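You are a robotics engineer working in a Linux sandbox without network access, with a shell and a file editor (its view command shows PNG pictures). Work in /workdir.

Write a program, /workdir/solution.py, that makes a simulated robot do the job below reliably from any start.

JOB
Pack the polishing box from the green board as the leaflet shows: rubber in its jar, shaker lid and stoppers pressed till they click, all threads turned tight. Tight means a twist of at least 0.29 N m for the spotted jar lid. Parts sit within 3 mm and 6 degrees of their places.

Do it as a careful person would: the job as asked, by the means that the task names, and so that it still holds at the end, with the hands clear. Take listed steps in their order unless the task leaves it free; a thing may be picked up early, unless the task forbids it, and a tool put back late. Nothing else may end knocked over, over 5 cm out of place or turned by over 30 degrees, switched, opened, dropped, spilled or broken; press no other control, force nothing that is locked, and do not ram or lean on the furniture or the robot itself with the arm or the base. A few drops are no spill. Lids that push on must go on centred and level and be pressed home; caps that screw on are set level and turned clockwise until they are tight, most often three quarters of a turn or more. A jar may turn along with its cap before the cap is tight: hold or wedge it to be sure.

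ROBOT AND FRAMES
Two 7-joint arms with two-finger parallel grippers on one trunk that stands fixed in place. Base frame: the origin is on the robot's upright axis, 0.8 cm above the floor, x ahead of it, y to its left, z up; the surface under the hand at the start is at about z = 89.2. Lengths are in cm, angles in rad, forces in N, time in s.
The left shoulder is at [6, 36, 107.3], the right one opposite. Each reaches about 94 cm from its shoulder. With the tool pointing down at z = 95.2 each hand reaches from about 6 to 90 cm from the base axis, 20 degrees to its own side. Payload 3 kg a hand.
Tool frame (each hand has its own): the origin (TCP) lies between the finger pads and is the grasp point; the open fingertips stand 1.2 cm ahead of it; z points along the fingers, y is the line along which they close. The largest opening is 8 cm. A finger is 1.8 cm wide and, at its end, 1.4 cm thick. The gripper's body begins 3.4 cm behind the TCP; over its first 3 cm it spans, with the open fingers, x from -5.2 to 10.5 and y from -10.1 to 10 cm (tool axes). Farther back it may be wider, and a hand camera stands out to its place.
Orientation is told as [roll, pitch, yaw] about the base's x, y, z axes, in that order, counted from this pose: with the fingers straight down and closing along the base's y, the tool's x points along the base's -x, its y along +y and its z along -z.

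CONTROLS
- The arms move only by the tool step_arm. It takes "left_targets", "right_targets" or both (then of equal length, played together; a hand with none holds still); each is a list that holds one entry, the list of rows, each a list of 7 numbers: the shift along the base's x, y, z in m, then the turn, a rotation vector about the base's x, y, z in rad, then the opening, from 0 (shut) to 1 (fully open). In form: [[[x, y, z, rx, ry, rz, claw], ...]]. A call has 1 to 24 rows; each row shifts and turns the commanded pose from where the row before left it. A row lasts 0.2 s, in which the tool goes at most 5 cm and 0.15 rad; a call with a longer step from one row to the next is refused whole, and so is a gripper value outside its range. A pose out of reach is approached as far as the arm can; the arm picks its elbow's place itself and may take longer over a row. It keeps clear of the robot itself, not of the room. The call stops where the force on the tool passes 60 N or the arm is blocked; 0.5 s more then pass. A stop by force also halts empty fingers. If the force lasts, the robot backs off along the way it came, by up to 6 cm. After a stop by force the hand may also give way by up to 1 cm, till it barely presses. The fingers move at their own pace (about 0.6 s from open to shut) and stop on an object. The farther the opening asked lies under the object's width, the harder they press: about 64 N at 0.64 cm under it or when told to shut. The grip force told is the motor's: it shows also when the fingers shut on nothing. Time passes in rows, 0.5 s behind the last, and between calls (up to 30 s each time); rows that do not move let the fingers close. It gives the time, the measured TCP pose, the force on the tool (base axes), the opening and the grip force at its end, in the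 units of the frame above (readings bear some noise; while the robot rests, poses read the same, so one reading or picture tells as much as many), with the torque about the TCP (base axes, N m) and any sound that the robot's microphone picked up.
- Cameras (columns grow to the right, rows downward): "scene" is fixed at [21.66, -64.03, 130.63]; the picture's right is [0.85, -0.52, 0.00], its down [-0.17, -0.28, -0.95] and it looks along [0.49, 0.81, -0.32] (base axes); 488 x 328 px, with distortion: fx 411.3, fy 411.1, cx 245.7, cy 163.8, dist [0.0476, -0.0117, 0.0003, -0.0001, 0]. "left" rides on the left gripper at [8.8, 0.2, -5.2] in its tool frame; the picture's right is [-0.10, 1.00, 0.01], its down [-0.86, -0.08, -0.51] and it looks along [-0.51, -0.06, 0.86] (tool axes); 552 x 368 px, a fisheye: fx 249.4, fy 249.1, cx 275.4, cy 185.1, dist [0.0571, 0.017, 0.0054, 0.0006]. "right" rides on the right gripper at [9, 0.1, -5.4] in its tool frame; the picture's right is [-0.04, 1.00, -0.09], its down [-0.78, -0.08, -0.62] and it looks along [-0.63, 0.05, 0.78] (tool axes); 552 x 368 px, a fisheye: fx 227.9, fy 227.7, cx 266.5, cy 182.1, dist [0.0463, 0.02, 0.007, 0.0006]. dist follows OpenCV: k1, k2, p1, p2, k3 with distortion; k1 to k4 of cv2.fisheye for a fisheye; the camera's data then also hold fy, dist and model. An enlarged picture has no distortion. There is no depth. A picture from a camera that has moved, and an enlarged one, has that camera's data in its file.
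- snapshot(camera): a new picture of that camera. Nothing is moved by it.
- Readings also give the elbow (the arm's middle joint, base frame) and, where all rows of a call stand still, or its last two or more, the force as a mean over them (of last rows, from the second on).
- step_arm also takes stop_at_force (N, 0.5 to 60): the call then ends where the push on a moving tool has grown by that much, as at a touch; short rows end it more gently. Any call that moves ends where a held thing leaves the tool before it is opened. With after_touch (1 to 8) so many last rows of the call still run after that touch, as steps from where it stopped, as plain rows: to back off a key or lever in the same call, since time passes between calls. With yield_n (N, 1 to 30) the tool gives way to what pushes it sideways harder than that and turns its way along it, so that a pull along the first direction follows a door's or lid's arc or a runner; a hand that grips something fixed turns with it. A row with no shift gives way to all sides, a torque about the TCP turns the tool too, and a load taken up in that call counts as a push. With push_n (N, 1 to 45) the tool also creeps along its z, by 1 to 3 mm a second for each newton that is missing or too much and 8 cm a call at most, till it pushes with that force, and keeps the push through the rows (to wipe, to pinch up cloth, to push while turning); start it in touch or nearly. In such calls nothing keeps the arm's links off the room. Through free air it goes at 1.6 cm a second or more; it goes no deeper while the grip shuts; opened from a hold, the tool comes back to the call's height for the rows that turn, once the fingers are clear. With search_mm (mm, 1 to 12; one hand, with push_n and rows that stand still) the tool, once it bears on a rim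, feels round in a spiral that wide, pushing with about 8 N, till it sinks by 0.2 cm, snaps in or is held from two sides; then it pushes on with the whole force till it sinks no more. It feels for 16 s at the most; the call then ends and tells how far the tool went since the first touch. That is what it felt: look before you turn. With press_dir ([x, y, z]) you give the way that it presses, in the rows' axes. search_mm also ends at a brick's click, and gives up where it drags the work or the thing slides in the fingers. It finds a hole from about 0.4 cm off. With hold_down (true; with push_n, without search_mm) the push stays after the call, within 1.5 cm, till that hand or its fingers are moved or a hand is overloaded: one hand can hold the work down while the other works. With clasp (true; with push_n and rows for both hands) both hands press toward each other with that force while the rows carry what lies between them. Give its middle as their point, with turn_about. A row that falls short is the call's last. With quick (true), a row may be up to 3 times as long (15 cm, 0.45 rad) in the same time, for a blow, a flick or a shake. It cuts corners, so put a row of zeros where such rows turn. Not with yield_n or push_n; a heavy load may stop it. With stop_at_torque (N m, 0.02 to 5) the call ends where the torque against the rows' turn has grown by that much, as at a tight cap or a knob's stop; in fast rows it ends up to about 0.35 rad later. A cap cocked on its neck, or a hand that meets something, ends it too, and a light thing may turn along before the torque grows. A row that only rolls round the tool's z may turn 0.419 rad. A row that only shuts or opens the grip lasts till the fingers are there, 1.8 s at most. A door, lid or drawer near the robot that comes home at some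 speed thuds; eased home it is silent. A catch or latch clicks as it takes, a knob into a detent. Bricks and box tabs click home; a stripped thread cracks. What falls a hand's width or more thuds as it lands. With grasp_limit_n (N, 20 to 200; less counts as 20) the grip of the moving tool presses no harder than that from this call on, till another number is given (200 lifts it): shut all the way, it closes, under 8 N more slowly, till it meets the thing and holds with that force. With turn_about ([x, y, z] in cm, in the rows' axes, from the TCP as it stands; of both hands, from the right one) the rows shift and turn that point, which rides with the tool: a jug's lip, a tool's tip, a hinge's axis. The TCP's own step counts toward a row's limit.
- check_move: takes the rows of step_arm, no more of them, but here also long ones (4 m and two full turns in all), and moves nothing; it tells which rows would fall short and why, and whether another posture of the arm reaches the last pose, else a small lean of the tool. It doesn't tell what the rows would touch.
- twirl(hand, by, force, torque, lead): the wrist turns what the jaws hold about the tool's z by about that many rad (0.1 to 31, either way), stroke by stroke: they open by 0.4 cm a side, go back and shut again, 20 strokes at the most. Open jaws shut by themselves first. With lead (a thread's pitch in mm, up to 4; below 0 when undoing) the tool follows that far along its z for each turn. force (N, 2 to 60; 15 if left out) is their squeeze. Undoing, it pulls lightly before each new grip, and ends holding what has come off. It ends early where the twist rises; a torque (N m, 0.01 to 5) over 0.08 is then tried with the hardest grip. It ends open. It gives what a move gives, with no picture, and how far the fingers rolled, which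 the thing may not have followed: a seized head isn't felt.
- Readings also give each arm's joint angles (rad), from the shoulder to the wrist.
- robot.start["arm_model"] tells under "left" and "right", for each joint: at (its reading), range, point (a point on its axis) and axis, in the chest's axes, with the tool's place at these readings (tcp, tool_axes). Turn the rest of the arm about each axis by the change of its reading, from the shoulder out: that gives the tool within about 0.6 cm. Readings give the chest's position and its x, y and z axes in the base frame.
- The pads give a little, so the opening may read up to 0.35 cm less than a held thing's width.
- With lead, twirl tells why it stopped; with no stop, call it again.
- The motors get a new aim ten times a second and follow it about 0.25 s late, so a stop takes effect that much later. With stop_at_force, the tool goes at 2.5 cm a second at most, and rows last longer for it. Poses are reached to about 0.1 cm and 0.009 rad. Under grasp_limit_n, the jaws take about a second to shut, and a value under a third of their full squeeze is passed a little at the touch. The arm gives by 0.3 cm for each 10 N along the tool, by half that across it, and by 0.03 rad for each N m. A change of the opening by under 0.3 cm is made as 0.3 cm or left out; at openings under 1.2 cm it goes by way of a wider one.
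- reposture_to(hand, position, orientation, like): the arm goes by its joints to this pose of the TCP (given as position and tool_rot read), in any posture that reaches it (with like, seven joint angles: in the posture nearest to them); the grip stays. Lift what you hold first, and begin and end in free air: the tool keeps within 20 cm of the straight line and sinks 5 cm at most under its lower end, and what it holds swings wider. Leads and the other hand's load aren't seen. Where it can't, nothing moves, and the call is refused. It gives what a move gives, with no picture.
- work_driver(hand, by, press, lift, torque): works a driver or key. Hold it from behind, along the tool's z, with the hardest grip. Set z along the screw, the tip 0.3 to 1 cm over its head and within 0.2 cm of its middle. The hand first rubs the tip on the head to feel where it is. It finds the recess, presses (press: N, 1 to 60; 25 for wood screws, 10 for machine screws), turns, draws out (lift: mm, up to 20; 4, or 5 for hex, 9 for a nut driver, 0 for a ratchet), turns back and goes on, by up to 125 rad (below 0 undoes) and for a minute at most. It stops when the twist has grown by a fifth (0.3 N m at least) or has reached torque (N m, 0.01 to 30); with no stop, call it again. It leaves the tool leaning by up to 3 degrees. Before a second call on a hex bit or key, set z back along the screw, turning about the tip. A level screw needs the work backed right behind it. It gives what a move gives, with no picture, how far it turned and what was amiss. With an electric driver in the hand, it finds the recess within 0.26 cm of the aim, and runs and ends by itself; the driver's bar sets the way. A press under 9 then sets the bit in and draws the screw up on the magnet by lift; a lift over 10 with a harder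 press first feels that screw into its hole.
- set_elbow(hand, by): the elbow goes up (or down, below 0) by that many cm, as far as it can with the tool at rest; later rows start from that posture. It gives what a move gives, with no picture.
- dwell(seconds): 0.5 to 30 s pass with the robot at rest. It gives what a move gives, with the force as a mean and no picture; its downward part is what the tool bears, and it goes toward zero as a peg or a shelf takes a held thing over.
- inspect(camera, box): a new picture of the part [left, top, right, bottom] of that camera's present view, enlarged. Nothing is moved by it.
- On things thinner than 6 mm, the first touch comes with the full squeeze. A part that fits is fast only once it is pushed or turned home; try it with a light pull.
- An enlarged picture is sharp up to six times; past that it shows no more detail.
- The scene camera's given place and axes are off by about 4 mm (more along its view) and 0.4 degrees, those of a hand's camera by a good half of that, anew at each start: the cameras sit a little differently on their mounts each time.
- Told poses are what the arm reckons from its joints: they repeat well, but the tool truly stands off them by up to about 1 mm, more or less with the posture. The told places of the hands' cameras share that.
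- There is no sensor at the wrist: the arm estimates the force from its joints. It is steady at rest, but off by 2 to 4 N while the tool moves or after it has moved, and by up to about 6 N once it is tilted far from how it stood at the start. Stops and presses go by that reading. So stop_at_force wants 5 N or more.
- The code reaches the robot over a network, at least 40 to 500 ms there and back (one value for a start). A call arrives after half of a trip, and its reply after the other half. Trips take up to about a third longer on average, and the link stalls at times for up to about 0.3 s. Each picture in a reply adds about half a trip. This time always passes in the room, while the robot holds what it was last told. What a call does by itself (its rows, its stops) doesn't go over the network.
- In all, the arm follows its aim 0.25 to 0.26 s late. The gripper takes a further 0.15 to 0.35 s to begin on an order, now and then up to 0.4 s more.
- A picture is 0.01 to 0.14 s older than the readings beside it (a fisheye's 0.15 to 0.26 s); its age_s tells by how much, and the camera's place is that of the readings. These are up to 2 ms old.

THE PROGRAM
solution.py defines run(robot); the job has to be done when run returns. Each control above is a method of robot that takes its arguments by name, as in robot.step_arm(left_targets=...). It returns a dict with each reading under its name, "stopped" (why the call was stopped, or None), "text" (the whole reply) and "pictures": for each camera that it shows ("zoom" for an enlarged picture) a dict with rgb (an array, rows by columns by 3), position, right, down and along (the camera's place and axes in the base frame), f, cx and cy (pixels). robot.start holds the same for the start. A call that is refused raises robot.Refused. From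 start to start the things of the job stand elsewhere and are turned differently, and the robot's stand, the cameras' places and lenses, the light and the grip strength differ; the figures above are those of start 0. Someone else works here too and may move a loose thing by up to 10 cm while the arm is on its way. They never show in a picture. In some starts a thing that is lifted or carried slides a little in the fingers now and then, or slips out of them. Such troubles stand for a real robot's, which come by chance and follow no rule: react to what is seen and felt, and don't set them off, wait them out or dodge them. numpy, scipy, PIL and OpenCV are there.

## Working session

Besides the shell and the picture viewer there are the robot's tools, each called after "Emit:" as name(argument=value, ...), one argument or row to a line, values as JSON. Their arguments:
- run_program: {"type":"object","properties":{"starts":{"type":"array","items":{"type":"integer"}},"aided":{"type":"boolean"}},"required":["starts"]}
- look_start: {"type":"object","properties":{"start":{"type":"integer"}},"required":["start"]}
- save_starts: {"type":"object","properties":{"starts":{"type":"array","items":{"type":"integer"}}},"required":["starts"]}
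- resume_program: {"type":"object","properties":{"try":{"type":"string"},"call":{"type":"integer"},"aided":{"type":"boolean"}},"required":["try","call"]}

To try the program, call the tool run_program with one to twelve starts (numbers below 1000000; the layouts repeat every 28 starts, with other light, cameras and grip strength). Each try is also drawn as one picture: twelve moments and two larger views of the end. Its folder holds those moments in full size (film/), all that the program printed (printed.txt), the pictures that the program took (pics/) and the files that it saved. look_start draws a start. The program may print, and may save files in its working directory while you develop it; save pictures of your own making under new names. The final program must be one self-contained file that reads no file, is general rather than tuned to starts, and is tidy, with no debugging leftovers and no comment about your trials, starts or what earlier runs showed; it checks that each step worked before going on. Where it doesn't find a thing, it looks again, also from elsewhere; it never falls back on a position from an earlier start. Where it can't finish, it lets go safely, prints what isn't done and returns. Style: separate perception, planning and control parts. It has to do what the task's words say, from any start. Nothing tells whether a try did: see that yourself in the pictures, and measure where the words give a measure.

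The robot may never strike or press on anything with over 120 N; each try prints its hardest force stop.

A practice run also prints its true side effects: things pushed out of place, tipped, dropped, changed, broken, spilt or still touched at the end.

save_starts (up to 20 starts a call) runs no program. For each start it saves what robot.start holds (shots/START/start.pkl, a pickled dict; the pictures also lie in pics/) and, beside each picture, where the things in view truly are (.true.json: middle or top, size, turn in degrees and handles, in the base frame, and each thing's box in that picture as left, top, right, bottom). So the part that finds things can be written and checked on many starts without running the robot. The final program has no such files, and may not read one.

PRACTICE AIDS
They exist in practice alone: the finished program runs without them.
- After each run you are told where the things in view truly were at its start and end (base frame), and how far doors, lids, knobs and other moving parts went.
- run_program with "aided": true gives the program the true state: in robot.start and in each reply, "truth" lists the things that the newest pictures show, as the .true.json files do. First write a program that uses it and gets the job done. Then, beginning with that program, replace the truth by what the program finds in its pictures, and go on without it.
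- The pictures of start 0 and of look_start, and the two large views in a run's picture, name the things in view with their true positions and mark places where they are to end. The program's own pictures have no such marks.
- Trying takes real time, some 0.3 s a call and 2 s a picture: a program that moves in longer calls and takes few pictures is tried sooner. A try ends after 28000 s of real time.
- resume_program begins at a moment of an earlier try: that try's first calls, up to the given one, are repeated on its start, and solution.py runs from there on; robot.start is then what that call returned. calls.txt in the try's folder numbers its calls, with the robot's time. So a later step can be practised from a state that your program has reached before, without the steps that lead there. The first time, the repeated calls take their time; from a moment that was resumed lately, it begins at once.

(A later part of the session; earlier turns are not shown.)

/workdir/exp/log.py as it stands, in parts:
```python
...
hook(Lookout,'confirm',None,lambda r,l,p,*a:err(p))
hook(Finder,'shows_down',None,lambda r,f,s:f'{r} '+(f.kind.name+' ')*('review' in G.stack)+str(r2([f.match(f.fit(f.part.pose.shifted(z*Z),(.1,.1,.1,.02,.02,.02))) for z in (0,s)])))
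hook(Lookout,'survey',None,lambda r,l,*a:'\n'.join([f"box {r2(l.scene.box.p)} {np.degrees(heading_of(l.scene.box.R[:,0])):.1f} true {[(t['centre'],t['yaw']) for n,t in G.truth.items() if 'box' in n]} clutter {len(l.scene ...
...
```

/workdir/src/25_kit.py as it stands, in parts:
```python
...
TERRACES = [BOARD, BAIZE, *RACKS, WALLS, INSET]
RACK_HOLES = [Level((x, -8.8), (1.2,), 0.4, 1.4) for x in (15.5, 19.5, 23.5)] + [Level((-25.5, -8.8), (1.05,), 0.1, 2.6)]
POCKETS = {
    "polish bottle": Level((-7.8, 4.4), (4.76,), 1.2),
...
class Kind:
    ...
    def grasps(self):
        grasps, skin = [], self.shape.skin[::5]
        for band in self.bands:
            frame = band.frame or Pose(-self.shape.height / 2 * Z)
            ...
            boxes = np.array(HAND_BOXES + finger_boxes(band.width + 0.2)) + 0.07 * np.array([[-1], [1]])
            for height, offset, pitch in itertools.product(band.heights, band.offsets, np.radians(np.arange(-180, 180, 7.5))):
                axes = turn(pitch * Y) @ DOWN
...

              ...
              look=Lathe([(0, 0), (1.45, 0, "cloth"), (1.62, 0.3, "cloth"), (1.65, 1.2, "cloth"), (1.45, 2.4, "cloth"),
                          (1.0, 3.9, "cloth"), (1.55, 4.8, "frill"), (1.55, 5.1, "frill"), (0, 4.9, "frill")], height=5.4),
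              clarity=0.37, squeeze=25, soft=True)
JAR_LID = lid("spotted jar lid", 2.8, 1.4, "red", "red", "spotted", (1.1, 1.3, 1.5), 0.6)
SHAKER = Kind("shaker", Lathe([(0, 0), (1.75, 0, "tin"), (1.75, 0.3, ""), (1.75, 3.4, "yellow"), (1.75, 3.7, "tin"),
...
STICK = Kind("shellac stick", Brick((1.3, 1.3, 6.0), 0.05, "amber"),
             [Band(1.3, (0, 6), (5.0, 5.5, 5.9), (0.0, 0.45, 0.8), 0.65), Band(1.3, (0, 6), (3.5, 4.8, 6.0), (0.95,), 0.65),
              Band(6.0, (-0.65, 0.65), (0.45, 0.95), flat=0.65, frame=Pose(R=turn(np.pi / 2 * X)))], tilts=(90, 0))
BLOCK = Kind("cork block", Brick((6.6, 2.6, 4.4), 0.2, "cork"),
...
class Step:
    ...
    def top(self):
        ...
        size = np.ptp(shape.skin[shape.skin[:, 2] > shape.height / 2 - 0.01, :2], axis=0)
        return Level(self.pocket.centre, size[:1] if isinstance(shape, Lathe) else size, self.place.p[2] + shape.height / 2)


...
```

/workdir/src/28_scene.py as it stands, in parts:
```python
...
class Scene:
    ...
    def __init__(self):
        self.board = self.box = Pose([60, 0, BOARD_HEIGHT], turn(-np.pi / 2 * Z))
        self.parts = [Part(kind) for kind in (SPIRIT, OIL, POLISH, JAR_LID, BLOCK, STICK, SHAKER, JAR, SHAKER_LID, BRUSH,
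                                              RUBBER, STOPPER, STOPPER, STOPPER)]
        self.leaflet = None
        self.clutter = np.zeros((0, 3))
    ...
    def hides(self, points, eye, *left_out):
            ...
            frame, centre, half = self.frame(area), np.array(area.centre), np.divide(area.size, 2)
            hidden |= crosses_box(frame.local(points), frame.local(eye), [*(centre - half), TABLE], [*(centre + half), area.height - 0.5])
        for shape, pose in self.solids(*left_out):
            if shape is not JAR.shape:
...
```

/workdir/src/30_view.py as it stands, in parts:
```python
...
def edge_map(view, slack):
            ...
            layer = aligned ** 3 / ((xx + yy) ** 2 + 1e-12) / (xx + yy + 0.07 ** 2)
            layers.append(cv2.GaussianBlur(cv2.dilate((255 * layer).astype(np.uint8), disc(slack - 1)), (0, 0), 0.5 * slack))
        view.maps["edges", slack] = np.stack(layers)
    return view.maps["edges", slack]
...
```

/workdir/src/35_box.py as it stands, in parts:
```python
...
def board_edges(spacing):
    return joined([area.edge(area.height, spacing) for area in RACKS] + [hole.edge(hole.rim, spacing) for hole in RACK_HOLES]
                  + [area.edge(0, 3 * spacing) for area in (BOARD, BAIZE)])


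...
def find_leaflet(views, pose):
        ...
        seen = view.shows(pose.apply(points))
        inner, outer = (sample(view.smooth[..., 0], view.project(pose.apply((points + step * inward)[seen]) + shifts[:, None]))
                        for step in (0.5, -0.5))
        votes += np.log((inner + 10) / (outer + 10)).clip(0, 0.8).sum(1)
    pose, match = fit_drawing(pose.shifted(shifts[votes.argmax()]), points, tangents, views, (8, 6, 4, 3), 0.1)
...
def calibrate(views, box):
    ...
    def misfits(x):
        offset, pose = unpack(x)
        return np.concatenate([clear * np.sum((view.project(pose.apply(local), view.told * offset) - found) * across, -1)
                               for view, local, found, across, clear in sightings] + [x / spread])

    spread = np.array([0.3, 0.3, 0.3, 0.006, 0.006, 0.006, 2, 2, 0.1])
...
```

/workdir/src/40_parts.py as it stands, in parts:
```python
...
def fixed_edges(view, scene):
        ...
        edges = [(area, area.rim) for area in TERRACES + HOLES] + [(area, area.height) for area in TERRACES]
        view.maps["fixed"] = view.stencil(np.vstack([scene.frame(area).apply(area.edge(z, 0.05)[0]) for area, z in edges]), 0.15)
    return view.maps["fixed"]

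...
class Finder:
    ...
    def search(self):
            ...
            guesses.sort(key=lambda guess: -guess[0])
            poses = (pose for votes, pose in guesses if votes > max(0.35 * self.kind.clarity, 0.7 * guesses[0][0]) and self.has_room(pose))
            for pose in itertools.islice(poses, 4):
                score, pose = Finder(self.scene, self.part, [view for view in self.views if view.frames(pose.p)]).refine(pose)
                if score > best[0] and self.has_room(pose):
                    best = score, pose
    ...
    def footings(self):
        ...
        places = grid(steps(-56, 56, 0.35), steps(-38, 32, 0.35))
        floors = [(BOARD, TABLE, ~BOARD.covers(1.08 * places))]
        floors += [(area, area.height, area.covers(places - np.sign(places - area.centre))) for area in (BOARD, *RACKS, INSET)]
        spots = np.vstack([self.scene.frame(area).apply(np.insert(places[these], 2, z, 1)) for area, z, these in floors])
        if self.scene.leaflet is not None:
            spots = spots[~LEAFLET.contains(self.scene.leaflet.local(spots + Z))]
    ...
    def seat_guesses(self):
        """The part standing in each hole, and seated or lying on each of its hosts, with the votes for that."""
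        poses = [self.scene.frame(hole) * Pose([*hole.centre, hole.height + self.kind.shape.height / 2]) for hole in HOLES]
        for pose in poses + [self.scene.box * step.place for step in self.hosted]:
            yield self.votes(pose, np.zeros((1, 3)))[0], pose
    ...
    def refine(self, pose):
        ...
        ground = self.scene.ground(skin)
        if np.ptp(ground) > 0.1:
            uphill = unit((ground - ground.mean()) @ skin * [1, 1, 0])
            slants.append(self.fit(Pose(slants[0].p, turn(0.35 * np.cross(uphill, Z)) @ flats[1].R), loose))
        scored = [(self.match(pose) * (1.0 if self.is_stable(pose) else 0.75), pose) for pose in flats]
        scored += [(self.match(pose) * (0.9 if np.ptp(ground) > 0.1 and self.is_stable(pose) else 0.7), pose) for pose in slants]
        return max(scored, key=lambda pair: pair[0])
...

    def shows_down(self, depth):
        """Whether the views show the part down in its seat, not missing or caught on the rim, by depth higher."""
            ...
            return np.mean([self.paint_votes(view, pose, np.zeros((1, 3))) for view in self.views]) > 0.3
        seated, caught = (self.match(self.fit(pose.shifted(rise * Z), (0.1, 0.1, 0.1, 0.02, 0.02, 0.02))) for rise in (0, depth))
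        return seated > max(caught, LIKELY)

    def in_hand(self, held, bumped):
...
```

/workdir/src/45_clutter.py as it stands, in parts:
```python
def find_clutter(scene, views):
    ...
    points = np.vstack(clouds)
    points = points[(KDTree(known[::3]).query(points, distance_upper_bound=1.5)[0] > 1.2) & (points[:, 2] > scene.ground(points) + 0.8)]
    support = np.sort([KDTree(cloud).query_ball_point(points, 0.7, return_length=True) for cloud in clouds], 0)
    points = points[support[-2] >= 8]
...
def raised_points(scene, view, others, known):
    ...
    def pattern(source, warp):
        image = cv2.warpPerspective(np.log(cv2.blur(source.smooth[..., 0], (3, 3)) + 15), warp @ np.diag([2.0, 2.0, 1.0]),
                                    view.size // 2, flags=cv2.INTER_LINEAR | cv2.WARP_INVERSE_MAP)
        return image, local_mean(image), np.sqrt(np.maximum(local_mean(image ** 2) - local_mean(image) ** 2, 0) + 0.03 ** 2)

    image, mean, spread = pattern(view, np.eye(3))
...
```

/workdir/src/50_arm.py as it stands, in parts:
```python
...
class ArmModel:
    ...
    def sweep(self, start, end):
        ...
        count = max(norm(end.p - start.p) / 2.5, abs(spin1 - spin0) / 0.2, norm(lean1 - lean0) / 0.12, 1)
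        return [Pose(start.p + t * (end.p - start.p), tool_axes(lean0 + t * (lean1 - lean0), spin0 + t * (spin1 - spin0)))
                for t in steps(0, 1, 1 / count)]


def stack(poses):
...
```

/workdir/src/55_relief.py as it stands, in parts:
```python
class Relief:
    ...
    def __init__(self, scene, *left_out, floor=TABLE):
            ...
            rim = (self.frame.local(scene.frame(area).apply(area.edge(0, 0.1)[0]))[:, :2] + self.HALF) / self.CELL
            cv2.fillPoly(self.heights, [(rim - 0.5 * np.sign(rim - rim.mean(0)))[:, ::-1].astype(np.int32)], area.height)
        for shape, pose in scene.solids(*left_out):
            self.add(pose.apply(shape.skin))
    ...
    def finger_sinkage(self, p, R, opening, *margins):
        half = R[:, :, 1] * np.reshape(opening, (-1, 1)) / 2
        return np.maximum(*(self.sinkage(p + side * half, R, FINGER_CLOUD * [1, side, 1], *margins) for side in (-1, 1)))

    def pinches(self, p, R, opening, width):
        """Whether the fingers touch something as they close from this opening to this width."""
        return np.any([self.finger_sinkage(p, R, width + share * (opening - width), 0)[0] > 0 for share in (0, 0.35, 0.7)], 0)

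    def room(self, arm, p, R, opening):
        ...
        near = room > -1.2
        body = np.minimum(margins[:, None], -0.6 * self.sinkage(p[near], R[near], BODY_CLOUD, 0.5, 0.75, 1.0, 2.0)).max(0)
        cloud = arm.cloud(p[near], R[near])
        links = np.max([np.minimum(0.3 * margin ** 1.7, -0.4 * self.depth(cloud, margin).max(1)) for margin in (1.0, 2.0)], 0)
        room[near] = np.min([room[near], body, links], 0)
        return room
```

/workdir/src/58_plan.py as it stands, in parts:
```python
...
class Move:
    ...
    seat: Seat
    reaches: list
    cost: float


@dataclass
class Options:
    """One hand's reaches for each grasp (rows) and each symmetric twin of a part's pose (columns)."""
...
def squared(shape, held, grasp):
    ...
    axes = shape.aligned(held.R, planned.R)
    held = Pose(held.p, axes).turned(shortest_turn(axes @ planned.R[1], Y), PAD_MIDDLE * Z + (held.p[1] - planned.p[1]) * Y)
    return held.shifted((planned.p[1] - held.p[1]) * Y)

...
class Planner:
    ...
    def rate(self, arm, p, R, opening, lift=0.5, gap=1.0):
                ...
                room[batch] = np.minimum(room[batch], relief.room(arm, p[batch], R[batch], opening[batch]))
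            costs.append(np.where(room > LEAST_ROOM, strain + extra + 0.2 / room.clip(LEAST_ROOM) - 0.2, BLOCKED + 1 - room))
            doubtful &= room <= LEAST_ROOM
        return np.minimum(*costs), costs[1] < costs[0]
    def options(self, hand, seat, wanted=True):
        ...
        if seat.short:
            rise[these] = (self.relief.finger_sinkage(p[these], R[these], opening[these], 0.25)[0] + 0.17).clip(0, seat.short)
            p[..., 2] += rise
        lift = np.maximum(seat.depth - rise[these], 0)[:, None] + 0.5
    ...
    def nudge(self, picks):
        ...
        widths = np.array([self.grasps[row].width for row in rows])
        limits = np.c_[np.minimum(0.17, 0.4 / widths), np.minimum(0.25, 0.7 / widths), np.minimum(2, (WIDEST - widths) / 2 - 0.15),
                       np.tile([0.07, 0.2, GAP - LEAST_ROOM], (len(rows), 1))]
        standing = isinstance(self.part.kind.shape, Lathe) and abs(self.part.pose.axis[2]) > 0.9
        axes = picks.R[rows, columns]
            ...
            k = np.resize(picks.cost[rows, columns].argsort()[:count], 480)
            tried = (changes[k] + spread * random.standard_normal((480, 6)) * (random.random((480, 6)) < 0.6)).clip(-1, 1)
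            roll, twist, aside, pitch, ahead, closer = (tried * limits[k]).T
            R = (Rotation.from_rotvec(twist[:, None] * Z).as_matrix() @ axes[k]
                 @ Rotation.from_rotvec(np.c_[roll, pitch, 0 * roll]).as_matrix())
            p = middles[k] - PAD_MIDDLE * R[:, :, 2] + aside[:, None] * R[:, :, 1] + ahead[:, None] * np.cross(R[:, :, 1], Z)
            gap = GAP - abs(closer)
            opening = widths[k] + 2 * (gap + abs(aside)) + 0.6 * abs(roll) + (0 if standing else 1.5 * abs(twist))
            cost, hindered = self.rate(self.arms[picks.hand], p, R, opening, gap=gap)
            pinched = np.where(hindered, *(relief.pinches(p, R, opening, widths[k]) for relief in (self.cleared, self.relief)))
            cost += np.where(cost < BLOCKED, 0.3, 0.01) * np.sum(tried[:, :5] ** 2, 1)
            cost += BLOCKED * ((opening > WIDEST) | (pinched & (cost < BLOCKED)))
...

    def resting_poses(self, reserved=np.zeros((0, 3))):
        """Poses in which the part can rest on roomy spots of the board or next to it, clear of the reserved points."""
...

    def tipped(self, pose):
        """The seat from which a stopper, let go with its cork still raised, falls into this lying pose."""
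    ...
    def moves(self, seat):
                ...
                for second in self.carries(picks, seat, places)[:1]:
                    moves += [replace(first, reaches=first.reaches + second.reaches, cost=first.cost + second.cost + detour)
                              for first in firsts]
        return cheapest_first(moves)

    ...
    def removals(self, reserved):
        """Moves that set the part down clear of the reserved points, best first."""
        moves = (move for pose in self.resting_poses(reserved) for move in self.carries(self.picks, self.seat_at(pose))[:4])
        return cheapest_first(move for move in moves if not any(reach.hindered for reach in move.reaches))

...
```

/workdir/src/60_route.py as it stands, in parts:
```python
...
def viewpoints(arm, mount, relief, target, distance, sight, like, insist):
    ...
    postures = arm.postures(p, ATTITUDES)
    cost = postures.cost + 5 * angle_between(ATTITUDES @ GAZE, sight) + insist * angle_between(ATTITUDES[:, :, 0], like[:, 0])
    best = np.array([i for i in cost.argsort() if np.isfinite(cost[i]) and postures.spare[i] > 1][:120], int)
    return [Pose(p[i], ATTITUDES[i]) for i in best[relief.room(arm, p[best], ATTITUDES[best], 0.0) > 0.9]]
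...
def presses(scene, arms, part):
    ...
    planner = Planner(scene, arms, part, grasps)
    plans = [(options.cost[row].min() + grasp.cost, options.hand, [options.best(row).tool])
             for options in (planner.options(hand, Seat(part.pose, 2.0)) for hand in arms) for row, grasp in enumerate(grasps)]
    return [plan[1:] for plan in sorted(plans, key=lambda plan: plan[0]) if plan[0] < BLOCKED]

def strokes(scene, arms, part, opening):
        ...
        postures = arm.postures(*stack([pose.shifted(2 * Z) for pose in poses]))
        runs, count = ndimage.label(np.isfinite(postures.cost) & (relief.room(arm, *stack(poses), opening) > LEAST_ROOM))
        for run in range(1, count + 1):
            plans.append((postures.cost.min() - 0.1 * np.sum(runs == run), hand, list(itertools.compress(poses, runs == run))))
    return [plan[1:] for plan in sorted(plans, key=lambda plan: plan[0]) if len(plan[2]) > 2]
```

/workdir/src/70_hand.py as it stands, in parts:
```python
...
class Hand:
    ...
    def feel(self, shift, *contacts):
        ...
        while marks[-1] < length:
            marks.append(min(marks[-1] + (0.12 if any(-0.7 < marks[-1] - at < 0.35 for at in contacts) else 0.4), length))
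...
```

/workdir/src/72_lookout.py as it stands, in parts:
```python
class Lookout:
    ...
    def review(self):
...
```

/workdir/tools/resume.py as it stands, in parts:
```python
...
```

```bash
cd /workdir && cat > /tmp/e1.py <<'EOF'
from ed import *
sub('src/25_kit.py',
'''RACK_HOLES = [Level((x, -8.8), (1.2,), 0.4, 1.4) for x in (15.5, 19.5, 23.5)] + [Level((-25.5, -8.8), (1.05,), 0.1, 2.6)]
''','''RACK_HOLES = [*(Level((x, -8.8), (1.2,), 0.4, 1.4) for x in (15.5, 19.5, 23.5)),
              Level((-25.5, -8.8), (1.05,), 0.1, 2.6)]
''',
'''        grasps, skin = [], self.shape.skin[::5]
''','''        grasps, skin, pitches = [], self.shape.skin[::5], np.radians(np.arange(-180, 180, 7.5))
''',
'''band.offsets, np.radians(np.arange(-180, 180, 7.5))):''','''band.offsets, pitches):''',
'''(0, 4.9, "frill")], height=5.4),
''','''(0, 4.9, "frill")],
                         height=5.4),
''',
'''(0.0, 0.45, 0.8), 0.65), Band(1.3, (0, 6), (3.5, 4.8, 6.0), (0.95,), 0.65),''','''(0.0, 0.45, 0.8), 0.65),
              Band(1.3, (0, 6), (3.5, 4.8, 6.0), (0.95,), 0.65),''',
'''        return Level(self.pocket.centre, size[:1] if isinstance(shape, Lathe) else size, self.place.p[2] + shape.height / 2)
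''','''        height = self.place.p[2] + shape.height / 2
        return Level(self.pocket.centre, size[:1] if isinstance(shape, Lathe) else size, height)
''')
sub('src/28_scene.py',
'''        self.parts = [Part(kind) for kind in (SPIRIT, OIL, POLISH, JAR_LID, BLOCK, STICK, SHAKER, JAR, SHAKER_LID, BRUSH,
                                              RUBBER, STOPPER, STOPPER, STOPPER)]
''','''        self.parts = [Part(kind) for kind in (SPIRIT, OIL, POLISH, JAR_LID, BLOCK, STICK, SHAKER, JAR, SHAKER_LID,
                                              BRUSH, RUBBER, STOPPER, STOPPER, STOPPER)]
''',
'''            hidden |= crosses_box(frame.local(points), frame.local(eye), [*(centre - half), TABLE], [*(centre + half), area.height - 0.5])
''','''            low, high = [*(centre - half), TABLE], [*(centre + half), area.height - 0.5]
            hidden |= crosses_box(frame.local(points), frame.local(eye), low, high)
''')
sub('src/30_view.py',
'''            layers.append(cv2.GaussianBlur(cv2.dilate((255 * layer).astype(np.uint8), disc(slack - 1)), (0, 0), 0.5 * slack))
''','''            widened = cv2.dilate((255 * layer).astype(np.uint8), disc(slack - 1))
            layers.append(cv2.GaussianBlur(widened, (0, 0), 0.5 * slack))
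''')
sub('src/35_box.py',
'''    return joined([area.edge(area.height, spacing) for area in RACKS] + [hole.edge(hole.rim, spacing) for hole in RACK_HOLES]
''','''    return joined([area.edge(area.height, spacing) for area in RACKS]
                  + [hole.edge(hole.rim, spacing) for hole in RACK_HOLES]
''',
'''        inner, outer = (sample(view.smooth[..., 0], view.project(pose.apply((points + step * inward)[seen]) + shifts[:, None]))
                        for step in (0.5, -0.5))
''','''        rims = [pose.apply((points + step * inward)[seen]) for step in (0.5, -0.5)]
        inner, outer = (sample(view.smooth[..., 0], view.project(rim + shifts[:, None])) for rim in rims)
''',
'''        return np.concatenate([clear * np.sum((view.project(pose.apply(local), view.told * offset) - found) * across, -1)
                               for view, local, found, across, clear in sightings] + [x / spread])
''','''        pixels = [clear * np.sum((view.project(pose.apply(local), view.told * offset) - found) * across, -1)
                  for view, local, found, across, clear in sightings]
        return np.concatenate(pixels + [x / spread])
''')
sub('src/40_parts.py',
'''        view.maps["fixed"] = view.stencil(np.vstack([scene.frame(area).apply(area.edge(z, 0.05)[0]) for area, z in edges]), 0.15)
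''','''        points = np.vstack([scene.frame(area).apply(area.edge(z, 0.05)[0]) for area, z in edges])
        view.maps["fixed"] = view.stencil(points, 0.15)
''',
'''            poses = (pose for votes, pose in guesses if votes > max(0.35 * self.kind.clarity, 0.7 * guesses[0][0]) and self.has_room(pose))
            for pose in itertools.islice(poses, 4):
                score, pose = Finder(self.scene, self.part, [view for view in self.views if view.frames(pose.p)]).refine(pose)
''','''            poses = (pose for votes, pose in guesses if votes > max(0.35 * self.kind.clarity, 0.7 * guesses[0][0]))
            for pose in itertools.islice(filter(self.has_room, poses), 4):
                views = [view for view in self.views if view.frames(pose.p)]
                score, pose = Finder(self.scene, self.part, views).refine(pose)
''',
'''        floors = [(BOARD, TABLE, ~BOARD.covers(1.08 * places))]
        floors += [(area, area.height, area.covers(places - np.sign(places - area.centre))) for area in (BOARD, *RACKS, INSET)]
        spots = np.vstack([self.scene.frame(area).apply(np.insert(places[these], 2, z, 1)) for area, z, these in floors])
''','''        floors = [(BOARD, TABLE, places[~BOARD.covers(1.08 * places)])]
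        floors += [(area, area.height, places[area.covers(places - np.sign(places - area.centre))])
                   for area in (BOARD, *RACKS, INSET)]
        spots = np.vstack([self.scene.frame(area).apply(np.insert(these, 2, z, 1)) for area, z, these in floors])
''',
'''        poses = [self.scene.frame(hole) * Pose([*hole.centre, hole.height + self.kind.shape.height / 2]) for hole in HOLES]
''','''        middle = self.kind.shape.height / 2
        poses = [self.scene.frame(hole) * Pose([*hole.centre, hole.height + middle]) for hole in HOLES]
''',
'''        if np.ptp(ground) > 0.1:
            uphill''','''        uneven = np.ptp(ground) > 0.1
        if uneven:
            uphill''',
'''(0.9 if np.ptp(ground) > 0.1 and self.is_stable(pose) else 0.7)''','''(0.9 if uneven and self.is_stable(pose) else 0.7)''',
'''    def shows_down(self, depth):''','''    def shows_down(self, depth, least=LIKELY):''',
'''        seated, caught = (self.match(self.fit(pose.shifted(rise * Z), (0.1, 0.1, 0.1, 0.02, 0.02, 0.02))) for rise in (0, depth))
        return seated > max(caught, LIKELY)
''','''        play = (0.1, 0.1, 0.1, 0.02, 0.02, 0.02)
        seated, caught = (self.match(self.fit(pose.shifted(rise * Z), play)) for rise in (0, depth))
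        return seated > max(caught, least)
''')
sub('src/45_clutter.py',
'''    points = points[(KDTree(known[::3]).query(points, distance_upper_bound=1.5)[0] > 1.2) & (points[:, 2] > scene.ground(points) + 0.8)]
''','''    foreign = KDTree(known[::3]).query(points, distance_upper_bound=1.5)[0] > 1.2
    points = points[foreign & (points[:, 2] > scene.ground(points) + 0.8)]
''',
'''        image = cv2.warpPerspective(np.log(cv2.blur(source.smooth[..., 0], (3, 3)) + 15), warp @ np.diag([2.0, 2.0, 1.0]),
                                    view.size // 2, flags=cv2.INTER_LINEAR | cv2.WARP_INVERSE_MAP)
        return image, local_mean(image), np.sqrt(np.maximum(local_mean(image ** 2) - local_mean(image) ** 2, 0) + 0.03 ** 2)
''','''        light = np.log(cv2.blur(source.smooth[..., 0], (3, 3)) + 15)
        image = cv2.warpPerspective(light, warp @ np.diag([2.0, 2.0, 1.0]), view.size // 2,
                                    flags=cv2.INTER_LINEAR | cv2.WARP_INVERSE_MAP)
        variance = np.maximum(local_mean(image ** 2) - local_mean(image) ** 2, 0)
        return image, local_mean(image), np.sqrt(variance + 0.03 ** 2)
''')
sub('src/50_arm.py',
'''        return [Pose(start.p + t * (end.p - start.p), tool_axes(lean0 + t * (lean1 - lean0), spin0 + t * (spin1 - spin0)))
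                for t in steps(0, 1, 1 / count)]
''','''        return [Pose(start.p + t * (end.p - start.p),
                     tool_axes(lean0 + t * (lean1 - lean0), spin0 + t * (spin1 - spin0)))
                for t in steps(0, 1, 1 / count)]
''')
sub('src/55_relief.py',
'''            cv2.fillPoly(self.heights, [(rim - 0.5 * np.sign(rim - rim.mean(0)))[:, ::-1].astype(np.int32)], area.height)
''','''            rim -= 0.5 * np.sign(rim - rim.mean(0))
            cv2.fillPoly(self.heights, [rim[:, ::-1].astype(np.int32)], area.height)
''',
'''        return np.maximum(*(self.sinkage(p + side * half, R, FINGER_CLOUD * [1, side, 1], *margins) for side in (-1, 1)))
''','''        depths = [self.sinkage(p + side * half, R, FINGER_CLOUD * [1, side, 1], *margins) for side in (-1, 1)]
        return np.maximum(*depths)
''',
'''        return np.any([self.finger_sinkage(p, R, width + share * (opening - width), 0)[0] > 0 for share in (0, 0.35, 0.7)], 0)
''','''        openings = [width + share * (opening - width) for share in (0, 0.35, 0.7)]
        return np.any([self.finger_sinkage(p, R, between, 0)[0] > 0 for between in openings], 0)
''',
'''        body = np.minimum(margins[:, None], -0.6 * self.sinkage(p[near], R[near], BODY_CLOUD, 0.5, 0.75, 1.0, 2.0)).max(0)
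''','''        body = np.minimum(margins[:, None], -0.6 * self.sinkage(p[near], R[near], BODY_CLOUD, 0.5, 0.75, 1.0, 2.0))
''',
'''        links = np.max([np.minimum(0.3 * margin ** 1.7, -0.4 * self.depth(cloud, margin).max(1)) for margin in (1.0, 2.0)], 0)
        room[near] = np.min([room[near], body, links], 0)
''','''        links = [np.minimum(0.3 * margin ** 1.7, -0.4 * self.depth(cloud, margin).max(1)) for margin in (1.0, 2.0)]
        room[near] = np.min([room[near], body.max(0), np.max(links, 0)], 0)
''')
sub('src/58_plan.py',
'''    held = Pose(held.p, axes).turned(shortest_turn(axes @ planned.R[1], Y), PAD_MIDDLE * Z + (held.p[1] - planned.p[1]) * Y)
''','''    pivot = PAD_MIDDLE * Z + (held.p[1] - planned.p[1]) * Y
    held = Pose(held.p, axes).turned(shortest_turn(axes @ planned.R[1], Y), pivot)
''',
'''            costs.append(np.where(room > LEAST_ROOM, strain + extra + 0.2 / room.clip(LEAST_ROOM) - 0.2, BLOCKED + 1 - room))
''','''            cramp = 0.2 / room.clip(LEAST_ROOM) - 0.2
            costs.append(np.where(room > LEAST_ROOM, strain + extra + cramp, BLOCKED + 1 - room))
''',
'''            rise[these] = (self.relief.finger_sinkage(p[these], R[these], opening[these], 0.25)[0] + 0.17).clip(0, seat.short)
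''','''            sinkage = self.relief.finger_sinkage(p[these], R[these], opening[these], 0.25)[0]
            rise[these] = (sinkage + 0.17).clip(0, seat.short)
''',
'''        limits = np.c_[np.minimum(0.17, 0.4 / widths), np.minimum(0.25, 0.7 / widths), np.minimum(2, (WIDEST - widths) / 2 - 0.15),
                       np.tile([0.07, 0.2, GAP - LEAST_ROOM], (len(rows), 1))]
''','''        limits = np.array([(min(0.17, 0.4 / width), min(0.25, 0.7 / width), min(2, (WIDEST - width) / 2 - 0.15),
                            0.07, 0.2, GAP - LEAST_ROOM) for width in widths])
''',
'''            tried = (changes[k] + spread * random.standard_normal((480, 6)) * (random.random((480, 6)) < 0.6)).clip(-1, 1)
''','''            jitter = spread * random.standard_normal((480, 6)) * (random.random((480, 6)) < 0.6)
            tried = (changes[k] + jitter).clip(-1, 1)
''',
'''            p = middles[k] - PAD_MIDDLE * R[:, :, 2] + aside[:, None] * R[:, :, 1] + ahead[:, None] * np.cross(R[:, :, 1], Z)
''','''            jaws = R[:, :, 1]
            p = middles[k] - PAD_MIDDLE * R[:, :, 2] + aside[:, None] * jaws + ahead[:, None] * np.cross(jaws, Z)
''',
'''            pinched = np.where(hindered, *(relief.pinches(p, R, opening, widths[k]) for relief in (self.cleared, self.relief)))
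''','''            pinched = np.where(hindered, self.cleared.pinches(p, R, opening, widths[k]),
                               self.relief.pinches(p, R, opening, widths[k]))
''',
'''                    moves += [replace(first, reaches=first.reaches + second.reaches, cost=first.cost + second.cost + detour)
                              for first in firsts]
''','''                    moves += [first.followed_by(second, detour) for first in firsts]
''',
'''    reaches: list
    cost: float
''','''    reaches: list
    cost: float

    def followed_by(self, second, detour):
        return replace(self, reaches=self.reaches + second.reaches, cost=self.cost + second.cost + detour)
''',
'''        moves = (move for pose in self.resting_poses(reserved) for move in self.carries(self.picks, self.seat_at(pose))[:4])
''','''        seats = map(self.seat_at, self.resting_poses(reserved))
        moves = (move for seat in seats for move in self.carries(self.picks, seat)[:4])
''')
between('src/58_plan.py','    def resting_poses(','    def tipped(','''    def free_spots(self):
        """Points on the board and next to it, and how far each lies from the nearest thing."""
        spots, rooms = [], []
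        for height, xs, ys in ((0, (-25, 25), (-9, 9)), (TABLE, (-24, 35), (-19, 6))):
            places = grid(steps(*xs, 1), steps(*ys, 1))
            bare = (self.relief.heights <= max(height, -0.1)).astype(np.uint8)
            distances = cv2.distanceTransform(bare, cv2.DIST_L2, 5).reshape(-1)
            rooms.append(distances[self.relief.cells(*places.T)] * Relief.CELL)
            spots.append(self.scene.board.apply(np.c_[places, np.full(len(places), height)]))
        return np.vstack(spots), np.concatenate(rooms)

    def resting_poses(self, reserved=np.zeros((0, 3))):
        """Poses in which the part can rest on roomy spots of the board or next to it, clear of the reserved points."""
        shape, (spots, rooms) = self.part.kind.shape, self.free_spots()
        stretch = np.min([norm(spots - arm.shoulder) for arm in self.arms.values()], 0)
        remote = 0.5 * (stretch - 76).clip(0) + 0.04 * norm(spots - self.part.pose.p)
        for rest in self.part.kind.safe_rests:
            low = reserved[reserved[:, 2] < self.scene.board.p[2] + 2 * shape.lift(rest) + 2]
            room = np.minimum(rooms, KDTree(low[:, :2]).query(spots[:, :2])[0] - 3)
            appeal = np.where(room > 2, room.clip(0, 7) - remote, -np.inf)
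            upright = isinstance(shape, Lathe) and abs(rest[2, 2]) > 0.99
            for _ in range(5):
                spot = spots[appeal.argmax()]
                for heading in [0] if upright else np.arange(12 if isinstance(shape, Lathe) else 6) * np.pi / 6:
                    pose = Pose(spot + shape.lift(rest) * Z, turn(heading * Z) @ rest)
                    skin = pose.apply(shape.skin[::7])
                    free = self.relief.depth(skin, 1.0).max() < 0.05
                    if appeal.max() > -5 and free and np.ptp(self.scene.ground(skin)) < 0.05:
                        yield pose
                appeal[norm(spots - spot) < 11] = -np.inf

''')
sub('src/60_route.py',
'''    cost = postures.cost + 5 * angle_between(ATTITUDES @ GAZE, sight) + insist * angle_between(ATTITUDES[:, :, 0], like[:, 0])
''','''    cost = (postures.cost + 5 * angle_between(ATTITUDES @ GAZE, sight)
            + insist * angle_between(ATTITUDES[:, :, 0], like[:, 0]))
''',
'''    plans = [(options.cost[row].min() + grasp.cost, options.hand, [options.best(row).tool])
             for options in (planner.options(hand, Seat(part.pose, 2.0)) for hand in arms) for row, grasp in enumerate(grasps)]
''','''    choices = [planner.options(hand, Seat(part.pose, 2.0)) for hand in arms]
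    plans = [(options.cost[row].min() + grasp.cost, options.hand, [options.best(row).tool])
             for options in choices for row, grasp in enumerate(grasps)]
''',
'''        runs, count = ndimage.label(np.isfinite(postures.cost) & (relief.room(arm, *stack(poses), opening) > LEAST_ROOM))
        for run in range(1, count + 1):
            plans.append((postures.cost.min() - 0.1 * np.sum(runs == run), hand, list(itertools.compress(poses, runs == run))))
''','''        roomy = relief.room(arm, *stack(poses), opening) > LEAST_ROOM
        labels, count = ndimage.label(np.isfinite(postures.cost) & roomy)
        for label in range(1, count + 1):
            stroke = list(itertools.compress(poses, labels == label))
            plans.append((postures.cost.min() - 0.1 * len(stroke), hand, stroke))
''')
sub('src/70_hand.py',
'''            marks.append(min(marks[-1] + (0.12 if any(-0.7 < marks[-1] - at < 0.35 for at in contacts) else 0.4), length))
''','''            wary = any(-0.7 < marks[-1] - at < 0.35 for at in contacts)
            marks.append(min(marks[-1] + (0.12 if wary else 0.4), length))
''')
sub('src/72_lookout.py',
'''        hand.go(sum(self.body.way(hand, Pose(spot, tool_axes(0 * Z, heading_of(spot - hand.model.shoulder)))), []), rest=1)
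''','''        hover = Pose(spot, tool_axes(0 * Z, heading_of(spot - hand.model.shoulder)))
        hand.go(sum(self.body.way(hand, hover), []), rest=1)
''',
'''"""Finds the part anew: at the first sighting that is likely enough after its mishaps, or else at the best one."""''',
'''"""Finds the part anew: at the first sighting that is likely enough after its mishaps, else at the best one."""''',
'''        hosts = [step.host for step in scene.done]
        for part in scene.parts:
            step = part.packed
            if step and part.kind not in (RUBBER, *hosts) and not Finder(scene, part, views, True).shows_down(2 * step.depth):
''','''        covered = [RUBBER] + [step.host for step in scene.done]
        for part, step in [(part, part.packed) for part in scene.parts if part.packed and part.kind not in covered]:
            if not Finder(scene, part, views, True).shows_down(2 * step.depth, FAINT):
''')
sub('src/74_handler.py',
'''"""Whether the fingers' ways in and out are free, and the arm itself agrees that it gets to the pick and the place."""''',
'''"""Whether the fingers' ways in and out are free, and the arm agrees that it gets to pick and place."""''',
'''        for tool in (centred.toward(reach.tool, share) for share in (0, 0.5, 1) if part.pose.is_near(planned, 0.8, 0.3)):
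''','''        for share in (0, 0.5, 1) if part.pose.is_near(planned, 0.8, 0.3) else ():
            tool = centred.toward(reach.tool, share)
''',
'''            hand.follow([end.shifted(hand.aim.p - start.p)], 0.4, push_n=np.clip(hand.force[2] + 8, 5, 14), press_dir=[0, 0, -1])
''','''            push = np.clip(hand.force[2] + 8, 5, 14)
            hand.follow([end.shifted(hand.aim.p - start.p)], 0.4, push_n=push, press_dir=[0, 0, -1])
''',
'''        _, across, down = route(hand.model, self.relief, hand.aim, self.tool_for(seat.pose, place).shifted(above + 1.5 * Z), self.laden(self.held))
''','''        hover = self.tool_for(seat.pose, place).shifted(above + 1.5 * Z)
        _, across, down = route(hand.model, self.relief, hand.aim, hover, self.laden(self.held))
''',
'''"""Lowers the part by feel, searching round where it catches; tells whether it came to bear at the right depth."""''',
'''"""Lowers the part by feel, searching round where it catches; tells whether it bears at the right depth."""''')
sub('src/78_job.py',
'''        pairs = [(step, part) for step in pending for part in self.scene.parts if part.kind is step.kind and not part.packed]
''','''        loose = [part for part in self.scene.parts if not part.packed]
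        pairs = [(step, part) for step in pending for part in loose if part.kind is step.kind]
''')
sub('exp/log.py',"hook(Finder,'shows_down',None,lambda r,f,s:","hook(Finder,'shows_down',None,lambda r,f,s,*_:")
EOF
./py /tmp/e1.py && awk 'length>120{print FILENAME":"FNR": "$0}' src/*.py; ./py tools/build.py exp/log.py; cat exp/log.py | head -120
```

```text
UNDEFINED {'height'}
# ---- dev harness ----
import pickle,time,traceback,builtins,base64,zlib
cv2.setNumThreads(1)
TN={'stone polish bottle':'polish bottle','stone spirit bottle':'spirit bottle','stone oil bottle':'oil bottle','small rubber jar':'jar','small polishing rubber':'rubber','pumice shaker':'shaker','short polish brush':'brush','small cork block':'cork block','cork stopper':'stopper'}
class G: log=None; n=0; t=0; truth={}; packer=None; ev=None; depth=0; texts=set(); fresh=[]
def L(*a): print(' '*G.depth+' '.join(str(x) for x in a),file=G.log)
def r2(v,d=2): return [round(float(x),d)+0 for x in v]
def note_truth(T):
    out=[]; G.fresh=T
    for t in T:
        name=TN.get(t['name'],t['name']); c=np.array(t['centre'])
        if name=='stopper':
            old=[k for k in G.truth if k.startswith('stopper')]
            near=[k for k in old if norm(np.array(G.truth[k]['centre'])-c)<1.2]
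            gone=[k for k in old if all(norm(np.array(G.truth[k]['centre'])-u['centre'])>=1.2 for u in T if u['name']==t['name'])]
            name=near[0] if near else f'stopper{len(old)}' if len(old)<3 else min(gone or old,key=lambda k:(-G.truth[k].get('moved',0) if G.truth[k].get('moved',0)>G.n-8 else 0,norm(np.array(G.truth[k]['centre'])-c)))
        o=G.truth.get(name); t=dict(t); G.truth[name]=t
        t['ref']=o['ref'] if o else (c,t.get('tilt',0)); t['moved']=o['moved'] if o else 0
        if norm(t['ref'][0]-c)>.15 or abs(t['ref'][1]-t.get('tilt',0))>2:
            t['ref']=(c,t.get('tilt',0)); t['moved']=G.n; out.append(f"{name}@{t['centre']} y{t.get('yaw')} t{t.get('tilt',0)}")
    return out
def sw(r,h,least=22):
    a=G.packer.body.arms[h]; T=Pose(r[h+'_position'],Rotation.from_euler('xyz',r[h+'_tool_rot']).as_matrix()@DOWN); w=a.postures(*stack([T])).wrist[0]-a.shoulder
    el=np.array(r[h+'_elbow'])-a.shoulder; u=unit(w); el-=u*(el@u); up=unit(Z-u*u[2]); s=np.degrees(np.arctan2(el@np.cross(up,u),el@up))
    return [f"SW{s:.0f} ez{r[h+'_elbow'][2]:.0f} q{r2(r[h+'_joint angles'],1)}"]*int(abs(s)>=least)
class Proxy:
    def __init__(s,r): s.r=r; s.start=r.start; s.Refused=r.Refused
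    def __getattr__(s,k):
        def f(**a):
            try: r=getattr(s.r,k)(**a)
            except s.r.Refused as e: G.n+=1; L(G.n,k,'REFUSED',e); raise
            G.n+=1; G.t=r.get('t',G.t); mv=note_truth(r.get('truth') or [])
            if k=='step_arm':
                h='left' if 'left_targets' in a else 'right'; o={x:v for x,v in a.items() if 'targets' not in x and x!='press_dir'}
                extra=[l for l in r['text'].split('\n') if not re.match(r'(t:|left_|right_|chest|left joints|right joints|hardest press|stops so far)',l)]
                L(f"{G.n} {G.t:.0f}s {h[0]}{len(a[h+'_targets'][0])}",r[h+'_position'],r2(r[h+'_tool_rot']),'F',r2(r[h+'_ft_force'],0),'Mz',r[h+'_moment'][2],'w',r[h+'_grip_width'],o or '','|'.join(extra)[:230],*mv,*sw(r,h))
            elif k in ('set_elbow','reposture_to'): L(G.n,k,r[a['hand']+'_position'],*sw(r,a['hand'],0),*mv,r['stopped'] or '')
            elif k=='check_move':
                if 'every row is in reach' not in r['text']: L(G.n,'check',r['text'][:200].replace('\n','|'))
            else: L(G.n,k,*mv)
            return r
        return f
pp=lambda P:None if P is None else (P.p,P.R)
def state():
    k=G.packer; s=k.scene
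    return dict(n=G.n,box=pp(s.box),board=pp(s.board),leaflet=pp(s.leaflet),parts=[(pp(p.pose),bool(p.packed)) for p in s.parts],done=[STEPS.index(x) for x in s.done],
      hands={n:(pp(h.aim),h.opening,pp(h.lens_offset)) for n,h in k.body.hands.items()},truth=dict(G.truth))
def event(kind,**a): pickle.dump(dict(kind=kind,**state(),**a),G.ev); G.ev.flush()
def err(part,pose=None):
    pose=pose or part.pose
    if pose is None: return f'{part.kind.name}: none'
    T=[t for n,t in G.truth.items() if n.rstrip('012')==part.kind.name]; s=f'{part.kind.name}: {r2(pose.p)} tilt {np.degrees(angle_between(pose.axis,Z)):.0f}'
    if T: t=min(T,key=lambda t:norm(pose.p-t['centre'])); s+=f" err {r2(pose.p-t['centre'])} true tilt {t.get('tilt',0)}"
    return s
def hook(cls,name,before=None,after=None):
    f=getattr(cls,name) if cls else globals()[name]
    def g(*a,**k):
        if before: L('>',name,before(*a,**k))
        G.depth+=1; G.stack.append(name)
        try: r=f(*a,**k)
        except Setback as e: L('!',name,e); raise
        finally: G.depth-=1; G.stack.pop()
        if after: L('<',name,after(r,*a,**k))
        return r
    setattr(cls,name,g) if cls else globals().__setitem__(name,g)
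MAXSET=7; G.setbacks=0; G.stack=[]; G.carry=None
lean=lambda P:int(np.degrees(angle_between(P.axis,-Z))+.5)*(1 if P.R[2,0]>=0 else -1)
def _adv(k,p):
    if G.setbacks>=MAXSET: raise Setback('dev limit')
    event('advance',clutter=k.scene.clutter.astype(np.float32),readings={x:v for x,v in k.body.hands['left'].readings.items() if x!='pictures'}); return f'=========== {[s.name for s in p]} call {G.n} t {G.t:.0f} cpu {time.process_time():.0f}'
def _run(c):
    G.carry=c; m=c.move; return f'{err(c.part)} {c.hand.name} leans {[lean(r.tool) for r in m.reaches]} w {m.grasp.width if m.grasp else "DRAG"} at {m.grasp and r2(m.grasp.tool.p)} cost {m.cost:.1f} to {r2(m.seat.pose.p)} {"SEAT" if m.seat.step else "rest"}'
def _pic(v,h,*a):
    c=G.carry; event('view',hand=h.name,tool=pp(v.tool),opening=v.opening,scale=v.scale,stack=list(G.stack),part=c and c.scene.parts.index(c.part),held=c and pp(getattr(c,"held",None)),step=c and c.move.seat.step and STEPS.index(c.move.seat.step))
_p=Hand.picture
def _picture(h,*a): v=_p(h,*a); _pic(v,h); return v
Hand.picture=_picture
hook(Packer,'advance',_adv)
hook(Carry,'run',_run,lambda r,c:err(c.part))
hook(Drag,'run',_run,lambda r,c:err(c.part))
hook(Carry,'take',None,lambda r,c:err(c.part))
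hook(Carry,'regard',None,lambda v,c,*a:err(c.part,c.hand.pose*c.held)+f' match {Finder(c.scene,c.part,[v],True).match(v.tool*c.held):.2f}')
hook(Carry,'lower',lambda c,s,p:r2(p.p),lambda r,c,s,p:f'{r} left {c.hand.pose.p[2]-p.p[2]:.2f}')
hook(Carry,'set_aside',lambda c:'')
hook(None,'sighted_place',None,lambda r,sc,s,v:r2(r.p-s.pose.p))
hook(Lookout,'locate',lambda l,p:err(p),lambda r,l,p:err(p))
hook(Lookout,'follow_box',None,lambda r,l:f"{r2(l.scene.box.p)} true {G.truth.get('fitted polishing box',{}).get('centre')} board {r2(l.scene.board.apply(.2*Y))} true {G.truth.get('baize work board',{}).get('centre')}")
hook(Closer,'tighten',None,lambda r,c,*w:f"{r and round(r,2)} {r2(w[0],0)} rel {G.truth and (G.truth['spotted jar lid']['yaw']-G.truth['jar']['yaw'])%360}")
hook(Closer,'take_lid',None,lambda r,c:f"grip {r[0].reading('grip_force')}")
hook(Lookout,'review',lambda l:'')
hook(Lookout,'confirm',None,lambda r,l,p,*a:err(p))
hook(Finder,'shows_down',None,lambda r,f,s,*_:f'{r} '+(f.kind.name+' ')*('review' in G.stack)+str(r2([f.match(f.fit(f.part.pose.shifted(z*Z),(.1,.1,.1,.02,.02,.02))) for z in (0,s)])))
hook(Lookout,'survey',None,lambda r,l,*a:'\n'.join([f"box {r2(l.scene.box.p)} {np.degrees(heading_of(l.scene.box.R[:,0])):.1f} true {[(t['centre'],t['yaw']) for n,t in G.truth.items() if 'box' in n]} clutter {len(l.scene.clutter)}"]+[err(p) for p in l.scene.parts]))
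for n in ('press','screw'): hook(Closer,n,lambda c:err(c.part),lambda r,c:f'{r} '+err(c.part))
def print(*a,**k):
    a=[str(x) for x in a]
    if 'file' in k or re.match('Stopped|Not done|The box|.*Error',a[0],re.S): builtins.print(*[x[:60] if 'Not done' in x else x for x in a],**k)
    if 'file' not in k: L('PRINT',*a); G.setbacks+='Looking again' in a[0]
_i=Packer.__init__
def _init(k,robot):
    _i(k,robot); G.packer=k
    if RESUME:
        S=RESUME; P=lambda x:x and Pose(*x); s=k.scene; s.board=P(S.get('board',S['box'])); s.box,s.leaflet,s.clutter=P(S['box']),P(S['leaflet']),S['clutter'].astype(float); G.n=S['n']; G.truth=S['truth']
        for p,(a,b) in zip(s.parts,S['parts']): p.pose=P(a); p.packed=min((x for x in STEPS if x.kind is p.kind),key=lambda x:norm((s.box*x.place).p-p.pose.p)) if b else None
        for n,h in k.body.hands.items(): a,h.opening,o=S['hands'][n]; h.aim,h.lens_offset=P(a),P(o); h.readings.update(S['readings'])
        k.lookout.survey=lambda *a:None
        if S.get('count'):
            adv=k.advance; left=[S['count']]
            def limited(p):
                if not left[0]: raise Setback('enough')
                left[0]-=1; return adv(p)
            k.advance=limited
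Packer.__init__=_init
RESUME=None
_main=run
def run(robot):
    G.log=open('log.txt','w',buffering=1); G.ev=open('events.pkl','wb'); p=Proxy(robot)
    if RESUME: p.start=RESUME['start']
    else: note_truth(robot.start.get('truth') or [])
    pickle.dump(dict(p.start),open('start.pkl','wb'))
```

```bash
cd /workdir && sed -i "s/{'size','self','shape'}/{'size','self','shape','height'}/" tools/build.py && ./py tools/build.py exp/log.py; cp -r src bak/src10; python3 -m pyflakes --version 2>&1 | head -1; cat tools/sm.py tools/chk.py exp/rel.py
```

```text
python3.13: No module named pyflakes
"""sm.py RUNS: one line a carry"""
import sys,re,glob
for p in sys.argv[1:]:
  for d in sorted(glob.glob(f'/workdir/runs/{p}*')):
    print('==',d[14:]); rows=[]; n=0
    for l in open(d+'/log.txt'):
        if m:=re.search(r'> advance.* call (\d+)',l): n=m[1]
        elif m:=re.search(r'> run (.*?):.* (left|right) leans (\[.*?\]) w (\S+) .*cost (\S+) .* (SEAT|rest)',l): rows.append([f"{n} {m[1].split()[-1] if 'bottle' not in m[1] else m[1].split()[0]} {m[2][0]}{m[3].replace(' ','')}{'' if m[6]=='SEAT' else ' rest'}",''])
        elif not rows:
            if m:=re.search(r'> locate (.*?):',l): print(' doubt',m[1],end=';')
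        elif m:=re.search(r'< lower (\w+) left (\S+)',l): rows[-1][1]+=f' F{m[2]}' if m[1]=='False' else ''
        elif m:=re.search(r'< tighten (\S+)',l): rows[-1][1]+=' '+m[1]
        elif m:=re.search(r'< take_lid grip (\d+)',l): rows[-1][1]+='' if ' g' in rows[-1][1] else ' g'+m[1]
        elif 'leant on' in l: rows[-1][1]+=' LEANT'
        elif 'passed its limit' in l: rows[-1][1]+=' LIMIT'
        elif 'shows_down False' in l: rows[-1][1]+='?'
        elif 'search_mm' in l: rows[-1][1]+='s'
        elif 'left the tool' in l: rows[-1][1]+=' SLIP'
        elif m:=re.search(r'PRINT (.*)',l): rows[-1][1]+=' !'+re.sub('the |Looking again: |Planning anew: ','',m[1])[:60]
        elif 'Traceback' in l: rows[-1][1]+=' CRASH'
        elif m:=re.search(r'heard: (?!snap)(\w+)',l): rows[-1][1]+=' '+m[1]
    print(' | '.join(a+b if b or 'rest' in a else '.' for a,b in rows), '|', l.strip()[:30])
from ev import *
import collections
D=collections.defaultdict(list)
for d in runs(*sys.argv[1:]):
    e=events(d)[-1]; s=scene_of(e)
    for p in s.parts:
        if p.packed:
            t=true_of(e,p); o=(s.box*p.packed.place).local(t['centre']); D[p.kind.name].append((norm(o[:2]),o[2],t.get('tilt',0),d))
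for k,v in D.items():
    a=np.array([x[:3] for x in v]); print(f'{k:16}',len(v),'xy',np.percentile(a[:,0],[50,90,100]),'z',np.percentile(a[:,1],[0,50,100]),'tilt',np.percentile(a[:,2]%180,[50,90,100]),max(v)[3])
from ev import *
for d in runs(*sys.argv[1:]):
    E=[e for e in events(d) if e['kind'] in('advance','end') and 'jar' in e['truth']]
    R=[(e['truth']['spotted jar lid']['yaw']-e['truth']['jar']['yaw']) for e in E if norm(np.subtract(e['truth']['spotted jar lid']['centre'],e['truth']['jar']['centre'])[:2])<.5]
    if R: print(d,[(R[0]-r)%360 for r in (R[1],R[-1])])
```

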